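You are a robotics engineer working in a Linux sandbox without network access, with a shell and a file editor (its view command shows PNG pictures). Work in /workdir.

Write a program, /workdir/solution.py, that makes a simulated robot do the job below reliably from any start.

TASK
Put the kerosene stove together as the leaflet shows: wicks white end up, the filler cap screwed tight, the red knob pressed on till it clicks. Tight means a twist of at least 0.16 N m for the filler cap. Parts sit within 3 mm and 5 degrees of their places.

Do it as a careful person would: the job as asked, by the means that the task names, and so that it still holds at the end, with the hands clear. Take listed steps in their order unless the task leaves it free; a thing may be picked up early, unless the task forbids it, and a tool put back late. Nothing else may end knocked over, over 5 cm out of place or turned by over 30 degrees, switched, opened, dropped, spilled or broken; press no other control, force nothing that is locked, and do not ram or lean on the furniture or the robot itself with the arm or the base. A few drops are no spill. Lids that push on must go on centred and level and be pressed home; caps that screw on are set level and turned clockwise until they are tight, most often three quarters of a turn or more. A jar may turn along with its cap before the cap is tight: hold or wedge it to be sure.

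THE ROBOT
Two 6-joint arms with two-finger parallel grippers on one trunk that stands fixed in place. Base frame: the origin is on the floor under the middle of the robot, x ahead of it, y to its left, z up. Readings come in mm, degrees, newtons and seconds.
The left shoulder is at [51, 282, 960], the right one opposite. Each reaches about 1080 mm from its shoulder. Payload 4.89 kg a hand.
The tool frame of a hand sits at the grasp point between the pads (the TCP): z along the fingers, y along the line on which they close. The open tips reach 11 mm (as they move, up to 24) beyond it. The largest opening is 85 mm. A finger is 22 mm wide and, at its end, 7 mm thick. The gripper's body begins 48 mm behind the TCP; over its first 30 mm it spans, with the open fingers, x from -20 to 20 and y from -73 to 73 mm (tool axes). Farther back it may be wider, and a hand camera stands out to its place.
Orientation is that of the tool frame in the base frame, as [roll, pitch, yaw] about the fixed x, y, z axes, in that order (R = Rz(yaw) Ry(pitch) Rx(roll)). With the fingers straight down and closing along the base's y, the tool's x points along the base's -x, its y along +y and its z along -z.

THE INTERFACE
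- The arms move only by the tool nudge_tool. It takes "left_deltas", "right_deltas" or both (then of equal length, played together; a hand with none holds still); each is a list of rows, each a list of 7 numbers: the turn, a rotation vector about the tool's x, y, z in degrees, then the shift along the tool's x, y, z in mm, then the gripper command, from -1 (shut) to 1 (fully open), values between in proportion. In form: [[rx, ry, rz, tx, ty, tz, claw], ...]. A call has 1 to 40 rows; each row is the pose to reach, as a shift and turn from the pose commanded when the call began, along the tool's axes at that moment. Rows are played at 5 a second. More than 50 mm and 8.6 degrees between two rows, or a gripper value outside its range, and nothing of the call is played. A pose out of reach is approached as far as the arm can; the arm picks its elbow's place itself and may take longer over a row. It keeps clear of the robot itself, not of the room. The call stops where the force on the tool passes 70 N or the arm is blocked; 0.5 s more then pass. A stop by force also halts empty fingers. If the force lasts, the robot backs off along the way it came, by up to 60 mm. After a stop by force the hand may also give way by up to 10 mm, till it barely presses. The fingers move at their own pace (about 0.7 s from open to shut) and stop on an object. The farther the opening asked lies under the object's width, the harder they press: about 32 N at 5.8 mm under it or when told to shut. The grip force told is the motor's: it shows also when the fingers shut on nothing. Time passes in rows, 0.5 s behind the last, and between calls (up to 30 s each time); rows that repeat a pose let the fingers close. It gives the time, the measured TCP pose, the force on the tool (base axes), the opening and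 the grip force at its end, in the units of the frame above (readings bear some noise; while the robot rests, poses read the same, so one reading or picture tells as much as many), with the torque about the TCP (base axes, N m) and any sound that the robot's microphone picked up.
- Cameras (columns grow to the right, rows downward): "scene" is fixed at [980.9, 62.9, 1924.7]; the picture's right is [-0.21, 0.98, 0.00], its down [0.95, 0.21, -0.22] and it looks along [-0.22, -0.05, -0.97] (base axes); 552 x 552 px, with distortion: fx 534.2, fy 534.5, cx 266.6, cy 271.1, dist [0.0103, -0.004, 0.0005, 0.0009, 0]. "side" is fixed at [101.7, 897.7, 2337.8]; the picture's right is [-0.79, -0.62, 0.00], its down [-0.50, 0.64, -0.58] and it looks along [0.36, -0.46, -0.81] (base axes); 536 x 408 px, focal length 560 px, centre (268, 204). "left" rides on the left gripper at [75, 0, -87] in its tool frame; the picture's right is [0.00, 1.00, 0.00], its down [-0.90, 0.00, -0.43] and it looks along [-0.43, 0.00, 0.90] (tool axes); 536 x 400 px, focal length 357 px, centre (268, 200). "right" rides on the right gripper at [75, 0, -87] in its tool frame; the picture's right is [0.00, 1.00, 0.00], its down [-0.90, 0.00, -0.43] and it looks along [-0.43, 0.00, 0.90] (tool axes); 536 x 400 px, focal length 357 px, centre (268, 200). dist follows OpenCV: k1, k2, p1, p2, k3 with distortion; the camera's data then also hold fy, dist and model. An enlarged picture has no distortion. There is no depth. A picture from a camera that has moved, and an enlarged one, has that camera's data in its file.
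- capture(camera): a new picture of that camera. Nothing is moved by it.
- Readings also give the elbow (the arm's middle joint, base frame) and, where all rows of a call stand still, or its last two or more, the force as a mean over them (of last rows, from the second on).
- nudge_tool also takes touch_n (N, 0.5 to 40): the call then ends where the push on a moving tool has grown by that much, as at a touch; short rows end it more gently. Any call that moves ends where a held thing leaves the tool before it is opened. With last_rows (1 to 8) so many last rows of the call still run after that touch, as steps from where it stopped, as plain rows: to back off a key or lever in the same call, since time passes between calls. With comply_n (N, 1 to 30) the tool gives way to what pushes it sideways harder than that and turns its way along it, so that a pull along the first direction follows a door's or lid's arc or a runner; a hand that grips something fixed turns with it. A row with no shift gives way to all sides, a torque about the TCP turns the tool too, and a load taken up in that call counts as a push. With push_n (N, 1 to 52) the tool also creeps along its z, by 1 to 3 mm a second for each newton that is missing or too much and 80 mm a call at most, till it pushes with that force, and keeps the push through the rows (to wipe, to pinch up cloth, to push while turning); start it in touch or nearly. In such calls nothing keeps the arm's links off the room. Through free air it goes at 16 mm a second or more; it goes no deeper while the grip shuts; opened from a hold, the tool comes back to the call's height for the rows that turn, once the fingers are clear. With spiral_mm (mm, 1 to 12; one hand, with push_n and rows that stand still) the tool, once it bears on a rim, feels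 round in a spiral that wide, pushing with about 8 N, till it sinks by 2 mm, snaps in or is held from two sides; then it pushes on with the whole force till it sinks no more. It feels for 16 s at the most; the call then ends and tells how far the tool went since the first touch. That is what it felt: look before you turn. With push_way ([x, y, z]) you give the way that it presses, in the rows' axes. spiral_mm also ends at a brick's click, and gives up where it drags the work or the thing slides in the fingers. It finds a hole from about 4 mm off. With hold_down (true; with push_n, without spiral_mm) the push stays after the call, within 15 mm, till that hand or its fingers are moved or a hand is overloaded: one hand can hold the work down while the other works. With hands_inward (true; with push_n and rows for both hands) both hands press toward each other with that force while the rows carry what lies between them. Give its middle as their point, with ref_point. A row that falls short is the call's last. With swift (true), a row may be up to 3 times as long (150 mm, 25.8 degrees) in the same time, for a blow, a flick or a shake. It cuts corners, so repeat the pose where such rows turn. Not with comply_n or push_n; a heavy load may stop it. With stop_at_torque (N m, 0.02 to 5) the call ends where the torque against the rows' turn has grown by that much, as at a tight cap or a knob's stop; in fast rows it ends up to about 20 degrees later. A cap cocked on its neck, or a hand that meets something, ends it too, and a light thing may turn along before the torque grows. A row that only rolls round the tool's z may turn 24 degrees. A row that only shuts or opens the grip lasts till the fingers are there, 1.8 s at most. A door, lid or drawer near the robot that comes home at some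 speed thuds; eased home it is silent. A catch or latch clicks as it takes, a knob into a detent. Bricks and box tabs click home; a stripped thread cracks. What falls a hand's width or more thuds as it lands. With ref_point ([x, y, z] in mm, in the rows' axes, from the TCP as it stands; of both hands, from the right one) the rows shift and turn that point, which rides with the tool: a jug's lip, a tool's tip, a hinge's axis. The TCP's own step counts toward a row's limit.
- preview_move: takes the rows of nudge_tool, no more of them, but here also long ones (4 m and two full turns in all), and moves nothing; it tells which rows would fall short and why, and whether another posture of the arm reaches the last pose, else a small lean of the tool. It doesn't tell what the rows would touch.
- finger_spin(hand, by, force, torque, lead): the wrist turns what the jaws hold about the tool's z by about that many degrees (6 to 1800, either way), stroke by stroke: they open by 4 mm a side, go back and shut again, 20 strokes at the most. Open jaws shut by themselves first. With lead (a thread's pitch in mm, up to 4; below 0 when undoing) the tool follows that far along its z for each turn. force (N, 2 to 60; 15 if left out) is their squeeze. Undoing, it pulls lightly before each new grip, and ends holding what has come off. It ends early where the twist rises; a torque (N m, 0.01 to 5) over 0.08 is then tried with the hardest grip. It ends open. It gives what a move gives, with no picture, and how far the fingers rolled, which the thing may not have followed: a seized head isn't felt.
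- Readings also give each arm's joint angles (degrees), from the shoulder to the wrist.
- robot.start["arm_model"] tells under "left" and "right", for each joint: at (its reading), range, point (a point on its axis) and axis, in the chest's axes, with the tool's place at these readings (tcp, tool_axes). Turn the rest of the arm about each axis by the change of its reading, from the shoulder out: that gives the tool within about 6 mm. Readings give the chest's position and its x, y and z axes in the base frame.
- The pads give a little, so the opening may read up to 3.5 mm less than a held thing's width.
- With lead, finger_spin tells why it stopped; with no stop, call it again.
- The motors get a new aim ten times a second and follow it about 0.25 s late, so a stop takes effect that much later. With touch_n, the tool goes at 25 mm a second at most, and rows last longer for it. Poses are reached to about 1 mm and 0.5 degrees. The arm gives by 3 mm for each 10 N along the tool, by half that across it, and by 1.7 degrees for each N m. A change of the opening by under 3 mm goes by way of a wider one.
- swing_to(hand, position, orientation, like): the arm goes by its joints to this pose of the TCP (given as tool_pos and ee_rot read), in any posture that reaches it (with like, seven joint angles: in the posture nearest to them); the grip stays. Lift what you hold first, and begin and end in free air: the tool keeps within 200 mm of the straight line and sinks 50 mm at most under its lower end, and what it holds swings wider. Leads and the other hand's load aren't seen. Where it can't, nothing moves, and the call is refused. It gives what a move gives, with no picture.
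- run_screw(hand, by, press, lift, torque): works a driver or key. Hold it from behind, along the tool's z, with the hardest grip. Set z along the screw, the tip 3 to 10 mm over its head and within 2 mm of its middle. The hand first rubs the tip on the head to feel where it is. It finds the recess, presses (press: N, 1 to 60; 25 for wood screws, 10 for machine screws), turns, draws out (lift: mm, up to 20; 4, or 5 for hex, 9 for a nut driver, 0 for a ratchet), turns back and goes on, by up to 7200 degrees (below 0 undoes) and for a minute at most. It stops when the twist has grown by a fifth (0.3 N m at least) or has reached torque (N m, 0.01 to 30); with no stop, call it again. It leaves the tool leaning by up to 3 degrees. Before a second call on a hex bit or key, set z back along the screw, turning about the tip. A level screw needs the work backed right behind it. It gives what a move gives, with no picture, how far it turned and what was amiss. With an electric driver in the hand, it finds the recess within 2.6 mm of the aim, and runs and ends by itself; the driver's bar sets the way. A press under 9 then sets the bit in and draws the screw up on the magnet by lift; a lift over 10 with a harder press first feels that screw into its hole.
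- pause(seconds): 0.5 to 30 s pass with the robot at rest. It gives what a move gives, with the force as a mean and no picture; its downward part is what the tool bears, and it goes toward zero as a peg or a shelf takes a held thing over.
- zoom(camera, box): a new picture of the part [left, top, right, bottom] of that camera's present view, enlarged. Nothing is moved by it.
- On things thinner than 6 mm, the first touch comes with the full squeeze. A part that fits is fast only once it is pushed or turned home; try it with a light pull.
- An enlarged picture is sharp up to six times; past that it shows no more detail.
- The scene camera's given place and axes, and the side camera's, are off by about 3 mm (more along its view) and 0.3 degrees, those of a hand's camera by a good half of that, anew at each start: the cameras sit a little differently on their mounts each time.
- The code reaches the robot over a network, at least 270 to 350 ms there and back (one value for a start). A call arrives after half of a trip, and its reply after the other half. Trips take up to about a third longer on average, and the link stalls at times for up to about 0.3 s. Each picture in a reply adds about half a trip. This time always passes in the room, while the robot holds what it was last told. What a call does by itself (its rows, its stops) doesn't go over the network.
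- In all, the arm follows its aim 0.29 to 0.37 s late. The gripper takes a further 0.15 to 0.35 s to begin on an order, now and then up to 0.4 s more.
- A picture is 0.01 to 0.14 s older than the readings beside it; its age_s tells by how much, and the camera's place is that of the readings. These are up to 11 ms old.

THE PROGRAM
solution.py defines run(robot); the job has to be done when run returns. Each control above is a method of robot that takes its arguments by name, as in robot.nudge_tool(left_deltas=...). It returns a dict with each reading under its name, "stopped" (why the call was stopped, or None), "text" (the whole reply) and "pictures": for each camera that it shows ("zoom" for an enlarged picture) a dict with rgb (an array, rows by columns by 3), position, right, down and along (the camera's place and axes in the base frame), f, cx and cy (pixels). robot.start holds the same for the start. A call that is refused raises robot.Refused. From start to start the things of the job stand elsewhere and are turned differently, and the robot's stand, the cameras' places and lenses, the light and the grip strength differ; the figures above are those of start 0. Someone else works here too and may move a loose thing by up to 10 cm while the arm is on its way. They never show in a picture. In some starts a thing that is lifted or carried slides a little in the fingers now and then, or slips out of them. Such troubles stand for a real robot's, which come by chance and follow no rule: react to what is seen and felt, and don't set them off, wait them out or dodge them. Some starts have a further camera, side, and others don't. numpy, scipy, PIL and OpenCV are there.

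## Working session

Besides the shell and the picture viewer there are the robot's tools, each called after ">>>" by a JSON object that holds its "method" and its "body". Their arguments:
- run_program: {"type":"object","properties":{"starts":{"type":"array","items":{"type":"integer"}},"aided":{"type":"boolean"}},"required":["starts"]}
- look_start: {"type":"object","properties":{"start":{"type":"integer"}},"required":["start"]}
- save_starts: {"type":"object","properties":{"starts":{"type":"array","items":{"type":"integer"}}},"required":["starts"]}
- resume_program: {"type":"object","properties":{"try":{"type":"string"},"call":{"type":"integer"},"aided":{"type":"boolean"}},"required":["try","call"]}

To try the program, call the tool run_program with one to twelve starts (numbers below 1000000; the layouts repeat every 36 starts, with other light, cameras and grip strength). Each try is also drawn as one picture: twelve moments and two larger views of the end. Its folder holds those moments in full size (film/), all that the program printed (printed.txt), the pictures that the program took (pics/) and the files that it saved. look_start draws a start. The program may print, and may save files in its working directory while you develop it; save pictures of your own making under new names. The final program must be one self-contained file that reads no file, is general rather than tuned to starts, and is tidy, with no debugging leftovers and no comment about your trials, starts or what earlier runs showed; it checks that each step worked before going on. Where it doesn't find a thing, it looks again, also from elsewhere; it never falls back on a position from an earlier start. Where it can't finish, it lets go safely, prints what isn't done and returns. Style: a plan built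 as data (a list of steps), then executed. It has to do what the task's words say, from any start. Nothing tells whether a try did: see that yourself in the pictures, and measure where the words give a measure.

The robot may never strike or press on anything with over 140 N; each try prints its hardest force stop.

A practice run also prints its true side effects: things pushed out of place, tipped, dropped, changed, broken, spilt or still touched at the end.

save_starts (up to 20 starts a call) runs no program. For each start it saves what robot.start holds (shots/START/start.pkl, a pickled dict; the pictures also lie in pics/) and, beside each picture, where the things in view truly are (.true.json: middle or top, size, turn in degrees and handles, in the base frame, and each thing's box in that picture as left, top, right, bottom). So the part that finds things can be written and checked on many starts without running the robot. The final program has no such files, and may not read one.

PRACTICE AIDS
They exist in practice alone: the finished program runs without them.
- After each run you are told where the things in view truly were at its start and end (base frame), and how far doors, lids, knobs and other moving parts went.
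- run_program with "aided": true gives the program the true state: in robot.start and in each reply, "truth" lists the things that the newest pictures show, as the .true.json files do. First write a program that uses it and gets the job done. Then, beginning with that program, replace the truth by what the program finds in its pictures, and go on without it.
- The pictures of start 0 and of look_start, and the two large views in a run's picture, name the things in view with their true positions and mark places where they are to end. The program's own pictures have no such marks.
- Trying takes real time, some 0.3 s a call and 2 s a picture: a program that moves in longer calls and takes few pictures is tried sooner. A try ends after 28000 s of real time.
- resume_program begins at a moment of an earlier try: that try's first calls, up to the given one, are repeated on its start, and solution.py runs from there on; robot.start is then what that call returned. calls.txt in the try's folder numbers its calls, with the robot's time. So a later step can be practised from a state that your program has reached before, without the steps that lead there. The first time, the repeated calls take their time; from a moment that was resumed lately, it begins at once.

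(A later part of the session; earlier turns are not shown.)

>>> {"method": "run_program", "body": {"starts": [5,7,14,16], "aided": true}}

```text
start 5: the program ran to its end; ended at 5685 s after 2394 calls; force stops 0; side effects: ks post1 was dropped, not set down; ks post3 was dropped, not set down; ks support was dropped, not set down; ks outer was dropped, not set down; picture: runs/022_start5/film.png
truly, at the start (base frame, mm): stove tank middle [806.0, 94.0, 794.0], turned -92.0 degrees; wick middle [651.0, -131.0, 766.0], turned -89.0 degrees; wick middle [651.0, -167.0, 766.0], turned -89.0 degrees; wick middle [652.0, -203.0, 766.0], turned -89.0 degrees; wick middle [653.0, -239.0, 766.0], turned -89.0 degrees; wick middle [689.0, -130.0, 766.0], turned -89.0 degrees; wick middle [689.0, -166.0, 766.0], turned -89.0 degrees; wick middle [690.0, -202.0, 766.0], turned -89.0 degrees; wick middle [691.0, -238.0, 766.0], turned -89.0 degrees; inner chimney middle [893.0, -408.0, 777.0], turned -177.0 degrees; outer chimney middle [1061.0, -283.0, 787.0], turned 3.0 degrees; heat shield middle [858.0, -144.0, 795.0], turned -74.0 degrees; flame spreader middle [872.0, -296.0, 753.0], turned -19.0 degrees; stove post middle [696.0, 475.0, 818.0], turned -88.0 degrees; stove post middle [697.0, 429.0, 818.0], turned -88.0 degrees; stove post middle [698.0, 383.0, 818.0], turned -88.0 degrees
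truly, at the end (base frame, mm): stove tank middle [775.0, 80.0, 794.0], turned -91.0 degrees; wick middle [695.0, -61.0, 744.0], turned -34.0 degrees; wick middle [760.0, 44.0, 846.0], turned -109.0 degrees; wick middle [730.0, -103.0, 744.0], turned -113.0 degrees; wick middle [730.0, -195.0, 744.0], turned -87.0 degrees; wick middle [720.0, -57.0, 744.0], turned -176.0 degrees; wick middle [803.0, 168.0, 819.0], turned 23.0 degrees; wick middle [718.0, 12.0, 819.0], turned 15.0 degrees; wick middle [726.0, 135.0, 826.0], turned -151.0 degrees; inner chimney middle [753.0, -106.0, 781.0], turned -71.0 degrees; outer chimney middle [776.0, 80.0, 872.0], turned 36.0 degrees; heat shield middle [859.0, -142.0, 795.0], turned -68.0 degrees; flame spreader middle [866.0, -298.0, 754.0], turned -14.0 degrees; stove post middle [704.0, 154.0, 888.0], turned -119.0 degrees; stove post middle [858.0, 283.0, 746.0], turned 48.0 degrees; stove post middle [845.0, 6.0, 888.0], turned -125.0 degrees
FAILED put wick 1 in
FAILED put wick 3 in
FAILED put wick 4 in
FAILED put wick 5 in
FAILED put wick 6 in
FAILED put wick 7 in
FAILED put wick 8 in
FAILED set the inner chimney on
FAILED set the flame spreader on
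FAILED set the heat shield on
FAILED put post 1 in
FAILED put post 3 in
FAILED lay the pan support on
steps 11 failed 13

start 7: the program ran to its end; ended at 4317 s after 1836 calls; force stops 0; side effects: ks post0 on the floor; ks support was dropped, not set down; ks inner was dropped, not set down; ks outer was dropped, not set down; ks post3 was dropped, not set down; picture: runs/022_start7/film.png
truly, at the start (base frame, mm): stove tank middle [882.0, 119.0, 794.0], turned -98.0 degrees; wick middle [711.0, -90.0, 766.0], turned -74.0 degrees; wick middle [721.0, -124.0, 766.0], turned -74.0 degrees; wick middle [731.0, -159.0, 766.0], turned -74.0 degrees; wick middle [741.0, -194.0, 766.0], turned -74.0 degrees; wick middle [747.0, -79.0, 766.0], turned -74.0 degrees; wick middle [757.0, -114.0, 766.0], turned -74.0 degrees; wick middle [767.0, -148.0, 766.0], turned -74.0 degrees; wick middle [777.0, -183.0, 766.0], turned -74.0 degrees; inner chimney middle [825.0, -276.0, 777.0], turned -122.0 degrees; outer chimney middle [996.0, -299.0, 787.0], turned -5.0 degrees; heat shield middle [923.0, -130.0, 795.0], turned -100.0 degrees; flame spreader middle [697.0, -307.0, 753.0], turned -77.0 degrees; stove post middle [686.0, 403.0, 818.0], turned -97.0 degrees; stove post middle [681.0, 358.0, 818.0], turned -97.0 degrees; stove post middle [675.0, 312.0, 818.0], turned -97.0 degrees
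truly, at the end (base frame, mm): 
FAILED screw the filler cap on
FAILED put wick 1 in
FAILED put wick 8 in
FAILED put post 1 in
FAILED put post 4 in
FAILED lay the pan support on
steps 18 failed 6

start 14: the program ran to its end; ended at 106 s after 95 calls; force stops 0; side effects: none; picture: runs/022_start14/film.png
truly, at the start (base frame, mm): stove tank middle [930.0, 47.0, 794.0], turned -92.0 degrees; wick middle [710.0, -128.0, 766.0], turned -83.0 degrees; wick middle [714.0, -164.0, 766.0], turned -83.0 degrees; wick middle [719.0, -200.0, 766.0], turned -83.0 degrees; wick middle [723.0, -235.0, 766.0], turned -83.0 degrees; wick middle [747.0, -123.0, 766.0], turned -83.0 degrees; wick middle [752.0, -159.0, 766.0], turned -83.0 degrees; wick middle [756.0, -195.0, 766.0], turned -83.0 degrees; wick middle [761.0, -231.0, 766.0], turned -83.0 degrees; inner chimney middle [805.0, -451.0, 777.0], turned -112.0 degrees; outer chimney middle [965.0, -434.0, 787.0], turned 9.0 degrees; heat shield middle [1029.0, -232.0, 795.0], turned -2.0 degrees; flame spreader middle [867.0, -250.0, 753.0], turned -32.0 degrees; stove post middle [746.0, 448.0, 818.0], turned -92.0 degrees; stove post middle [744.0, 402.0, 818.0], turned -92.0 degrees; stove post middle [742.0, 356.0, 818.0], turned -92.0 degrees
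truly, at the end (base frame, mm): stove tank middle [1012.0, -10.0, 794.0], turned -92.0 degrees; wick middle [714.0, -164.0, 766.0], turned -83.0 degrees; wick middle [719.0, -200.0, 766.0], turned -83.0 degrees; wick middle [723.0, -235.0, 766.0], turned -83.0 degrees; wick middle [752.0, -159.0, 766.0], turned -83.0 degrees; wick middle [756.0, -195.0, 766.0], turned -83.0 degrees; wick middle [761.0, -231.0, 766.0], turned -83.0 degrees; inner chimney middle [805.0, -451.0, 777.0], turned -112.0 degrees; outer chimney middle [965.0, -434.0, 787.0], turned 9.0 degrees; heat shield middle [1029.0, -232.0, 795.0], turned -2.0 degrees; flame spreader middle [867.0, -250.0, 753.0], turned -32.0 degrees; stove post middle [746.0, 448.0, 818.0], turned -92.0 degrees; stove post middle [744.0, 402.0, 818.0], turned -92.0 degrees; stove post middle [742.0, 356.0, 818.0], turned -92.0 degrees; stove post middle [740.0, 310.0, 818.0], turned -92.0 degrees; pan support middle [952.0, 349.0, 751.0], turned -89.0 degrees
FAILED bring the tank within reach

start 16: the program ran to its end; ended at 3281 s after 1512 calls; force stops 0; side effects: none; picture: runs/022_start16/film.png
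truly, at the start (base frame, mm): stove tank middle [873.0, 34.0, 794.0], turned -91.0 degrees; wick middle [737.0, -131.0, 766.0], turned -88.0 degrees; wick middle [738.0, -167.0, 766.0], turned -88.0 degrees; wick middle [740.0, -203.0, 766.0], turned -88.0 degrees; wick middle [741.0, -239.0, 766.0], turned -88.0 degrees; wick middle [775.0, -129.0, 766.0], turned -88.0 degrees; wick middle [776.0, -165.0, 766.0], turned -88.0 degrees; wick middle [778.0, -201.0, 766.0], turned -88.0 degrees; wick middle [779.0, -237.0, 766.0], turned -88.0 degrees; inner chimney middle [851.0, -474.0, 777.0], turned 120.0 degrees; outer chimney middle [1131.0, -344.0, 787.0], turned 80.0 degrees; heat shield middle [939.0, -230.0, 795.0], turned -89.0 degrees; flame spreader middle [798.0, -355.0, 753.0], turned -85.0 degrees; stove post middle [683.0, 394.0, 818.0], turned -89.0 degrees; stove post middle [684.0, 348.0, 818.0], turned -89.0 degrees; stove post middle [685.0, 302.0, 818.0], turned -89.0 degrees
truly, at the end (base frame, mm): stove tank middle [820.0, 49.0, 794.0], turned -91.0 degrees; wick middle [771.0, -53.0, 819.0], turned 71.0 degrees; wick middle [785.0, 23.0, 844.0], turned 21.0 degrees; wick middle [768.0, -152.0, 761.0], turned 1.0 degrees; wick middle [784.0, 65.0, 846.0], turned 57.0 degrees; wick middle [801.0, -88.0, 744.0], turned -62.0 degrees; wick middle [806.0, 85.0, 846.0], turned -22.0 degrees; inner chimney middle [820.0, 48.0, 877.0], turned 145.0 degrees; outer chimney middle [939.0, -213.0, 787.0], turned 132.0 degrees; heat shield middle [821.0, 49.0, 870.0], turned -90.0 degrees; flame spreader middle [821.0, 48.0, 920.0], turned -57.0 degrees; stove post middle [750.0, 123.0, 888.0], turned -112.0 degrees; stove post middle [1172.0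, 54.0, 746.0], turned -21.0 degrees; stove post middle [890.0, -25.0, 888.0], turned -111.0 degrees; stove post middle [746.0, -21.0, 888.0], turned -111.0 degrees; pan support middle [820.0, 49.0, 961.0], turned -1.0 degrees
FAILED screw the filler cap on
FAILED put wick 1 in
FAILED put wick 2 in
FAILED put wick 4 in
FAILED put wick 5 in
FAILED put wick 6 in
FAILED set the outer chimney on
FAILED put post 3 in
steps 16 failed 8
```

```bash
cd /workdir; for s in 14 16; do echo "--- $s"; grep -v "^ " runs/022_start$s/log.txt | sed -E 's/^(put|set|lay|screw|press|bring)[^:]*: /  ! /; s/ \([0-9]+s real, call/ (/' | uniq -c | sed 's/^ *1 //; s/^ *//' | cut -c1-150; done
```

```text
--- 14
== find the parts ( 0)
== bring the tank within reach ( 13)
! the tank is not where it was expected
6   ! there is no way to grip the tank
FAILED bring the tank within reach
END 133s real
--- 16
== find the parts ( 0)
== bring the tank within reach ( 13)
! the tank slipped out of the fingers
== calibrate the hand cameras ( 44)
== press the red knob on ( 54)
DROP red knob row 9
! the red knob slipped out of the fingers
== screw the filler cap on ( 99)
! the filler cap slipped out of the fingers
found filler cap on tank [858 142 830] lean 2 to 171 err [ 0.8  0.4 -0.5] tilt 0
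! the filler cap slipped out of the fingers
found filler cap on tank [859 142 830] lean 2 to 166 err [ 0.2  0.6 -0.2] tilt 0
! the filler cap slipped out of the fingers
found filler cap on tank [859 142 831] lean 1 to 165 err [0.6 0.6 0.1] tilt 0
! the filler cap slipped out of the fingers
found filler cap on tank [858 142 831] lean 2 to 173 err [ 0.7 -0.2  0. ] tilt 0
! the filler cap slipped out of the fingers
found filler cap on tank [858 142 831] lean 1 to 168 err [ 0.3 -0.2  0.2] tilt 0
! the filler cap slipped out of the fingers
found filler cap on tank [858 143 830] lean 1 to -172 err [ 0.3  0.3 -0.4] tilt 0
! the filler cap slipped out of the fingers
FAILED screw the filler cap on
== bring the tank within reach ( 309)
2   ! the tank slipped out of the fingers
== put wick 1 in ( 347)
DROP wick row 5
! the wick slipped out of the fingers
found wick on None [778  35 821] lean 163 to 171 err [ 7.8 88.7  2.3] tilt 90
6   ! there is no way to grip the wick
FAILED put wick 1 in
== put wick 2 in ( 442)
DROP wick row 6
! the wick slipped out of the fingers
found wick on None [792  66 822] lean 155 to 13 err [-18.5  41.2 -27.1] tilt 69
6   ! there is no way to grip the wick
FAILED put wick 2 in
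== put wick 3 in ( 537)
== put wick 4 in ( 560)
DROP wick row 1
! the wick slipped out of the fingers
found wick on None [864  64 822] lean 157 to 11 err [ 30.2  51.1 -23. ] tilt 0
6   ! there is no way to grip the wick
FAILED put wick 4 in
== put wick 5 in ( 656)
DROP wick row 6
! the wick slipped out of the fingers
found wick on None [811  79 823] lean 154 to -52 err [  0.7  54.4 -26.2] tilt 69
6   ! there is no way to grip the wick
FAILED put wick 5 in
== put wick 6 in ( 751)
DROP wick row 1
! the wick slipped out of the fingers
found wick on None [829  80 822] lean 27 to 29 err [ 18.3  55.8 -27.1] tilt 69
6   ! there is no way to grip the wick
FAILED put wick 6 in
== put wick 7 in ( 846)
== put wick 8 in ( 867)
DROP wick row 4
! the wick slipped out of the fingers
found wick on None [916  32 819] lean 89 to 143 err [-0.1  0.9  0.9] tilt 90
! the wick does not sit right
== set the inner chimney on ( 957)
! the inner chimney does not go onto its seat
put on None [851.1 -473.4 740.0 lean 0.0 yaw 0.0]
! the inner chimney does not go onto its seat
put on None [852.8 -472.4 740.0 lean 0.0 yaw 0.0]
! the flame spreader seems to have been moved
! the inner chimney does not go onto its seat
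put on None [853.3 -472.3 740.0 lean 0.0 yaw 0.0]
== set the flame spreader on ( 1213)
== set the outer chimney on ( 1234)
put on None [937.5 -426.8 740.0 lean 0.0 yaw 0.0]
DROP outer chimney row 9
! the outer chimney slipped out of the fingers
6   ! the right hand does not reach high enough
FAILED set the outer chimney on
== set the heat shield on ( 1315)
== put post 1 in ( 1341)
== put post 2 in ( 1361)
== put post 3 in ( 1383)
DROP post row 10
! the post slipped out of the fingers
found post on None [710 303 767] lean 90 to 91 err [ 27.  -90.1 -50.8] tilt 0
6   ! there is no way to grip the post
FAILED put post 3 in
== put post 4 in ( 1453)
== lay the pan support on ( 1474)
DROP pan support row 1
! the pan support slipped out of the fingers
== take the hands away ( 1510)
END 3179s real
```

```bash
cd /workdir && grep -n -A5 "GRASP tank" runs/022_start16/log.txt | cut -c1-200; grep -B22 -m1 "the filler cap slipped" runs/022_start16/log.txt | cut -c1-230; grep -B12 -m1 "is not where" runs/022_start14/log.txt | cut -c1-150 | tail -6
```

```text
47:  GRASP tank left head -21 tilt 8 gap 48.8 hold [ 18.8  -0.  119.5]
48-   30l t57 n5 [876.7  33.4 863.8] F[ -0.4  -0.5 -21.7] g48.8/24  
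49-   31l t59 n4 [853.1  33.5 886.5] F[-0.6  0.3 -0.4] g4.0/2  stopped in row 4 (left hand): the held thing left the tool; the commanded pose is now the measured one
50-bring the tank within reach: the tank slipped out of the fingers
51-   32l t61 n5 [ 853.8   33.6 1019.7] F[-0.2 -0.9  0.2] g0.0/19  
52-   33l t66 n20 [ 397.1  330.  1039. ] F[ 0.9 -0.1  0.5] g0.0/20  
--
400:  GRASP tank left head -21 tilt 0 gap 48.7 hold [  6.7  -0.  121.1]
401-   316l t731 n5 [860.7  40.3 865.5] F[ -1.4  -0.5 -22.4] g48.7/23  
402-   317l t732 n11 [861.2  40.7 880.4] F[0.3 0.2 0.1] g0.5/2  stopped in row 2 (left hand): the held thing left the tool; the commanded pose is now the measured one
403-bring the tank within reach: the tank slipped out of the fingers
404-   318l t733 n3 [860.4  38.7 964.6] F[ 0.2 -0.3  0.4] g0.0/20  
405-   319l t738 n21 [ 401.   329.7 1039.3] F[-0.3  0.3 -1.1] g0.0/20  
--
421:  GRASP tank left head -13 tilt 0 gap 48.0 hold [  5.6   0.  118.4]
422-   335l t763 n5 [862.   40.3 863.6] F[  0.3  -0.7 -21.5] g48.0/23  
423-   336l t766 n12 [819.3  48.6 881.6] F[0.7 0.1 0.4] g10.4/2  stopped in row 8 (left hand): the held thing left the tool; the commanded pose is now the measured one
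424-bring the tank within reach: the tank slipped out of the fingers
425-   337l t768 n5 [ 819.3   48.4 1019.7] F[ 0.7 -0.5 -0.2] g0.1/19  
426-   338l t772 n19 [ 398.   330.8 1039. ] F[-1.2  0.4  0.6] g0.1/19  
   see tank [58] 0.74/23 [855.7 34.7 740.0 lean 0.0 yaw 178.5]
   see tank [59] 0.82/287 [855.2 35.4 740.0 lean 0.0 yaw 178.5]
   see filler cap [58, 59] 0.68/37 [858.4 136.8 842.7 lean 0.9 yaw -51.4]
   see filler cap [58, 59] 0.68/37 [858.4 136.8 842.7 lean 1.2 yaw -51.4]
   see filler cap [58, 59] 0.68/37 [858.4 136.8 842.7 lean 0.9 yaw -51.4]
  HELD filler cap True slid [ 0.2  0.2 -0.1] turn [ 0.9 -0.6 -0. ] 
   115l t219 n2 [858.7 135.  867.7] F[ 0.2  0.  -1.2] g28.7/24  
   116l t222 n21 [858.5 135.  851.8] F[-0.4 -0.8  0.9] g28.7/24 {'touch_n': 4} TOUCH@13
   117l t274 n0 [857.9 136.1 849.5] F[ 0.   0.  -0.4] g43.0/0 {'by': 720, 'force': 20, 'lead': 1.5, 'torque': 0.25} fingers rolled: 720.0 | strokes: 6
   118l t313 n0 [858.2 135.8 848.1] F[0.9 0.2 0.1] g42.8/0 {'by': 720, 'force': 20, 'lead': 1.5, 'torque': 0.25} fingers rolled: 371.0 | strokes: 5 | stopped: the twist at the wrist rose to the torque asked for
   119l t389 n0 [858.8 136.2 853.4] F[-0.4  0.3  0.3] g41.8/0 {'by': -1440, 'force': 20, 'lead': -1.5} fingers rolled: -891.0 | strokes: 7
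   120l t391 n2 [858.3 135.4 853.5] F[-1.2 -1.5 -0.1] g27.8/24  
   121l t393 n5 [857.7 134.4 861.1] F[  0.   -4.8 -14. ] g28.6/24  
   see tank [60] 0.30/17 [855.8 35.2 740.0 lean 0.0 yaw 178.4]
   see tank [61] 0.32/301 [855.2 34.4 741.6 lean 0.0 yaw 178.5]
   see filler cap [60, 61] 0.11/35 [857.9 134.2 833.6 lean 2.5 yaw 160.7]
   see filler cap [60, 61] 0.70/47 [858.0 134.6 828.9 lean 2.0 yaw 160.8]
  HELD filler cap True slid [-0.6 -0.2  5. ] turn [-0.1 -0.6 -0. ] BIG
   124l t396 n3 [858.3 136.6 873.5] F[  0.1  -3.4 -14.9] g28.0/24  
   125l t398 n2 [857.9 136.6 873.7] F[  0.   -3.7 -13.8] g28.0/24  
   126l t399 n2 [857.8 136.4 873.9] F[ -0.6  -4.1 -13.7] g28.0/24  
   127l t401 n22 [859.4 137.8 870.7] F[ 0.  -1.5  0.1] g0.4/17 {'touch_n': 4} TOUCH@7
screw the filler cap on: the filler cap slipped out of the fingers
  CAL left [-1.2  1.2  0.3] [-1.4  1.4 -0.3] [-0.15, 0.31, 0.05] [929.9 47.1 740.0 lean 0.0 yaw 178.5] scene [-4. -1.  0.]
   24l t47 n13 [928.3  48.4 916.8] F[-0.5 -0.6 -0.1] g62.3/0  
   see tank [17] 0.83/361 [930.1 47.0 740.0 lean 0.0 yaw 178.4]
   26l t50 n7 [931.3  46.8 892.8] F[-0.3 -0.1  0.1] g62.3/0 {'touch_n': 4} 
   see tank [18] 0.07/281 [922.8 34.5 740.0 lean 0.0 yaw 179.3]
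bring the tank within reach: the tank is not where it was expected
```

```bash
cd /workdir && cat > dev/msg.sh <<'EOF'
#!/bin/bash
# compact messages of a run: msg.sh 22_5
r=$(printf "runs/%03d_start%s" $((10#${1%_*})) ${1#*_})
grep -v "^ " /workdir/$r/log.txt | grep -v "^DROP" | sed -E 's/^(put [wp]|set|lay|screw|press|bring|find|calib|take|check)[^:]*: /! /; s/ \([0-9]+s real, call ([0-9]+)\)/@\1/; s/^== (put|set|lay|screw|press) (the )?/\n=/; s/ slipped out of the fingers/ slip/; s/the //g; s/ on None//; s/ +/ /g' | uniq -c | sed -E 's/^ *1 //; s/^ +//' | tr '\n' '|' | sed 's/||*=/\n=/g' | grep '!\|FAIL\|END' | cut -c1-${2:-520}
EOF
chmod +x dev/msg.sh; dev/msg.sh 22_5; dev/msg.sh 22_7; python dev/lv.py 22_16 "[56,57,58,59]" 4 0.8
```

```text
=red knob on@35|! red knob slip
== bring tank within reach@102|! tank slip
=wick 1 in@120|! wick slip|found wick [694 -61 744] lean 92 to 56 err [-0.9 -0.2 0.5] tilt 90|4 ! left hand was stopped on its way: stopped in row 12 (left hand): force on tool changed by as much as was asked; commanded pose now lies on row's line, as far along as tool got|! left hand was stopped on its way: stopped in row 13 (left hand): force on tool changed by as much as was asked; commanded pose now lies on row's line, as far along as tool got|! left hand was stopped on its way: stopped in row 20 (left hand): f
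=wick 3 in@260|! wick slip|found wick [738 -79 744] lean 87 to 147 err [-1.2 0.4 0.3] tilt 90|6 ! there is no way to grip wick|FAILED put wick 3 in
=wick 4 in@360|! wick slip|found wick [ 728 -194 745] lean 92 to 3 err [-1.2 0.2 1.2] tilt 90|! right hand was stopped on its way: stopped in row 10 (right hand): force on tool changed by as much as was asked; commanded pose now lies on row's line, as far along as tool got|5 ! right hand was stopped on its way: stopped in row 12 (right hand): force on tool changed by as much as was asked; commanded pose now lies on row's line, as far along as tool got|FAILED put wick 4 in
=wick 5 in@482|! wick slip|found wick [719 -56 743] lean 87 to 95 err [-0.8 0.4 -0.3] tilt 90|6 ! there is no way to grip wick|FAILED put wick 5 in
=wick 6 in@615|! wick slip|! left hand was stopped on its way: it fell short of its aim|found wick [734 -89 744] lean 87 to 157 err [-1.1 0.4 0.5] tilt 90|5 ! there is no way to grip wick|FAILED put wick 6 in
=wick 7 in@906|! wick slip|found wick [733 12 825] lean 70 to 84 err [-1.1 -0.1 1. ] tilt 71|6 ! there is no way to grip wick|FAILED put wick 7 in
=wick 8 in@1001|! wick slip|found wick [725 135 826] lean 116 to 117 err [-0.4 1. -0.6] tilt 115|6 ! there is no way to grip wick|FAILED put wick 8 in
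=inner chimney on@1134|! inner chimney slip|6 ! right hand does not reach high enough|FAILED set inner chimney on
=flame spreader on@1227|! flame spreader meets nothing to stand on|put [870.7 -296.2 740.0 lean 0.0 yaw 0.0]|! flame spreader meets nothing to stand on|put [870.2 -296.8 740.0 lean 0.0 yaw 0.0]|! flame spreader meets nothing to stand on|put [869.6 -297.8 740.0 lean 0.0 yaw 0.0]|! flame spreader meets nothing to stand on|put [869.0 -298.3 740.0 lean 0.0 yaw 0.0]|! flame spreader meets nothing to stand on|put [867.6 -298.8 740.0 lean 0.0 yaw 0.0]|! flame spreader meets nothing to stand on|put [866.4 -299.0 740.0 lean
=outer chimney on@1455|! outer chimney slip|! right hand was stopped on its way: stopped in row 3 (right hand): force on tool changed by as much as was asked; commanded pose now lies on row's line, as far along as tool got|put [991.1 -191.5 740.0 lean 0.0 yaw 0.0]
=heat shield on@1528|! heat shield does not go onto its seat|! right hand was stopped on its way: stopped in row 27 (right hand): force on tool changed by as much as was asked; commanded pose now lies on row's line, as far along as tool got|put [859.7 -143.6 740.0 lean 0.0 yaw 0.0]|! heat shield does not go onto its seat|put [858.9 -143.6 740.0 lean 0.0 yaw 0.0]|! heat shield does not go onto its seat|put [858.8 -143.4 740.0 lean 0.0 yaw 0.0]|! heat shield does not go onto its seat|put [859.0 -143.7 740.0 lean 0.0 
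=post 1 in@1930|! post slip|found post [672 384 743] lean 90 to 92 err [-25.3 1. -74.5] tilt 0|6 ! there is no way to grip post|FAILED put post 1 in
=post 3 in@2095|! post slip|! left hand was stopped on its way: it fell short of its aim|found post [721 385 768] lean 90 to 92 err [ 25.4 -89. -49.9] tilt 0|5 ! there is no way to grip post|FAILED put post 3 in
=pan support on@2310|! pan support slip|6 ! left hand does not reach high enough|FAILED lay pan support on
== take hands away@2394|END 5549s real|
=red knob on@47|! red knob slip|found red knob [732 51 824] lean 1 to -61 
=filler cap on@118|! filler cap is not where it was expected|! filler cap slip|! filler cap does not go onto its seat|put [695.5 146.9 740.0 lean 0.0 yaw 0.0]|! filler cap does not go onto its seat|put [696.5 146.0 740.0 lean 0.0 yaw 0.0]|3 ! fingers met something above filler cap|FAILED screw filler cap on
=wick 1 in@353|! wick slip|found wick [796 77 822] lean 156 to -4 err [ 49.3 156.2 56.8] tilt 0|6 ! there is no way to grip wick|FAILED put wick 1 in
=wick 2 in@453|! wick slip|found wick [789 -16 818] lean 86 to -87 err [ 0.8 0.3 -0.9] tilt 90
=wick 3 in@538|! wick slip|found wick [843 -7 814] lean 76 to -18 err [ 0.4 0.2 -4.3] tilt 90|put [666.1 -12.0 744.0 lean 90.0 yaw -135.6]
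=wick 4 in@640|! wick slip|found wick [ 746 -134 777] lean 0 to 29 err [ 0.8 -0.1 -0. ] tilt 0
=wick 5 in@710|! wick slip|found wick [852 93 854] lean 40 to -162 err [-0. -0.2 0.4] tilt 41
=wick 6 in@797|! wick slip|found wick [805 0 835] lean 0 to -177 err [ 0.1 0.4 -0.2] tilt 0
=wick 8 in@893|! wick slip|! left hand does not reach high enough|found wick [812 6 819] lean 93 to -12 err [1. 0. 0.3] tilt 90|5 ! there is no way to grip wick|FAILED put wick 8 in
=inner chimney on@1102|! inner chimney slip|found inner chimney [825 -95 768] lean 89 to -106 err [ 0.7 -0. 1.1] tilt 90
=flame spreader on@1212|! flame spreader slip
=outer chimney on@1253|! outer chimney slip
=heat shield on@1307|! heat shield slip
=post 1 in@1352|! post slip|found post [700 309 767] lean 89 to 83 |6 ! there is no way to grip post|FAILED put post 1 in
=post 4 in@1469|! post slip|found post [ 775 -126 754] lean 89 to 107 |6 ! there is no way to grip post|FAILED put post 4 in
=pan support on@1624|! pan support slip|found pan support [867 309 789] lean 20 to 82 |! pan support meets nothing to stand on|put [866.3 306.9 780.1 lean 19.7 yaw 7.8]|! pan support meets nothing to stand on|put [866.2 306.8 780.0 lean 19.7 yaw 7.9]|! pan support meets nothing to stand on|put [867.9 306.8 780.0 lean 19.5 yaw 7.5]|! pan support meets nothing to stand on|put [868.7 307.8 780.0 lean 19.4 yaw 7.6]|! pan support does not sit right|! pan support is not where it was expected|FAILED lay pan support on
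== take hands away@1836|END 4063s real|
(320, 1716, 3)
```

View /tmp/v.png

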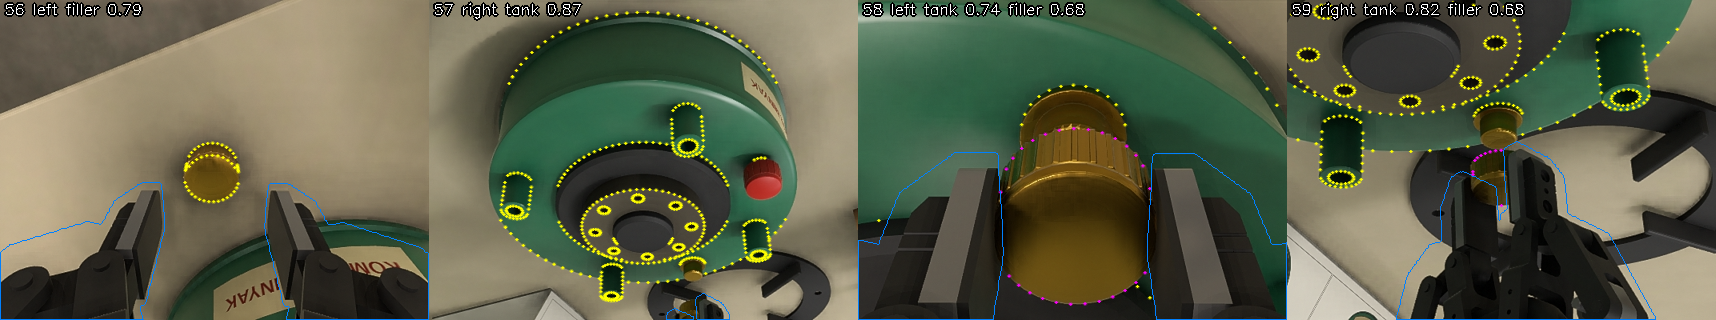

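```bash
cd /workdir; ls; cat build.sh; wc -l src/*
```

```text
build.sh
dev
mont.py
old
pics
runs
shots
show_truth.py
solution.py
src
start0
#!/bin/bash
cd /workdir; cat src/p[1-5]_*.py > solution.py
[ "$1" = final ] || cat dev/hook.py $2 >> solution.py
python -c "import ast;ast.parse(open('solution.py').read())" && wc -l solution.py
  414 src/p1_parts.py
  317 src/p2_sight.py
  317 src/p3_arm.py
  289 src/p4_bench.py
  408 src/p5_job.py
 1745 total
```

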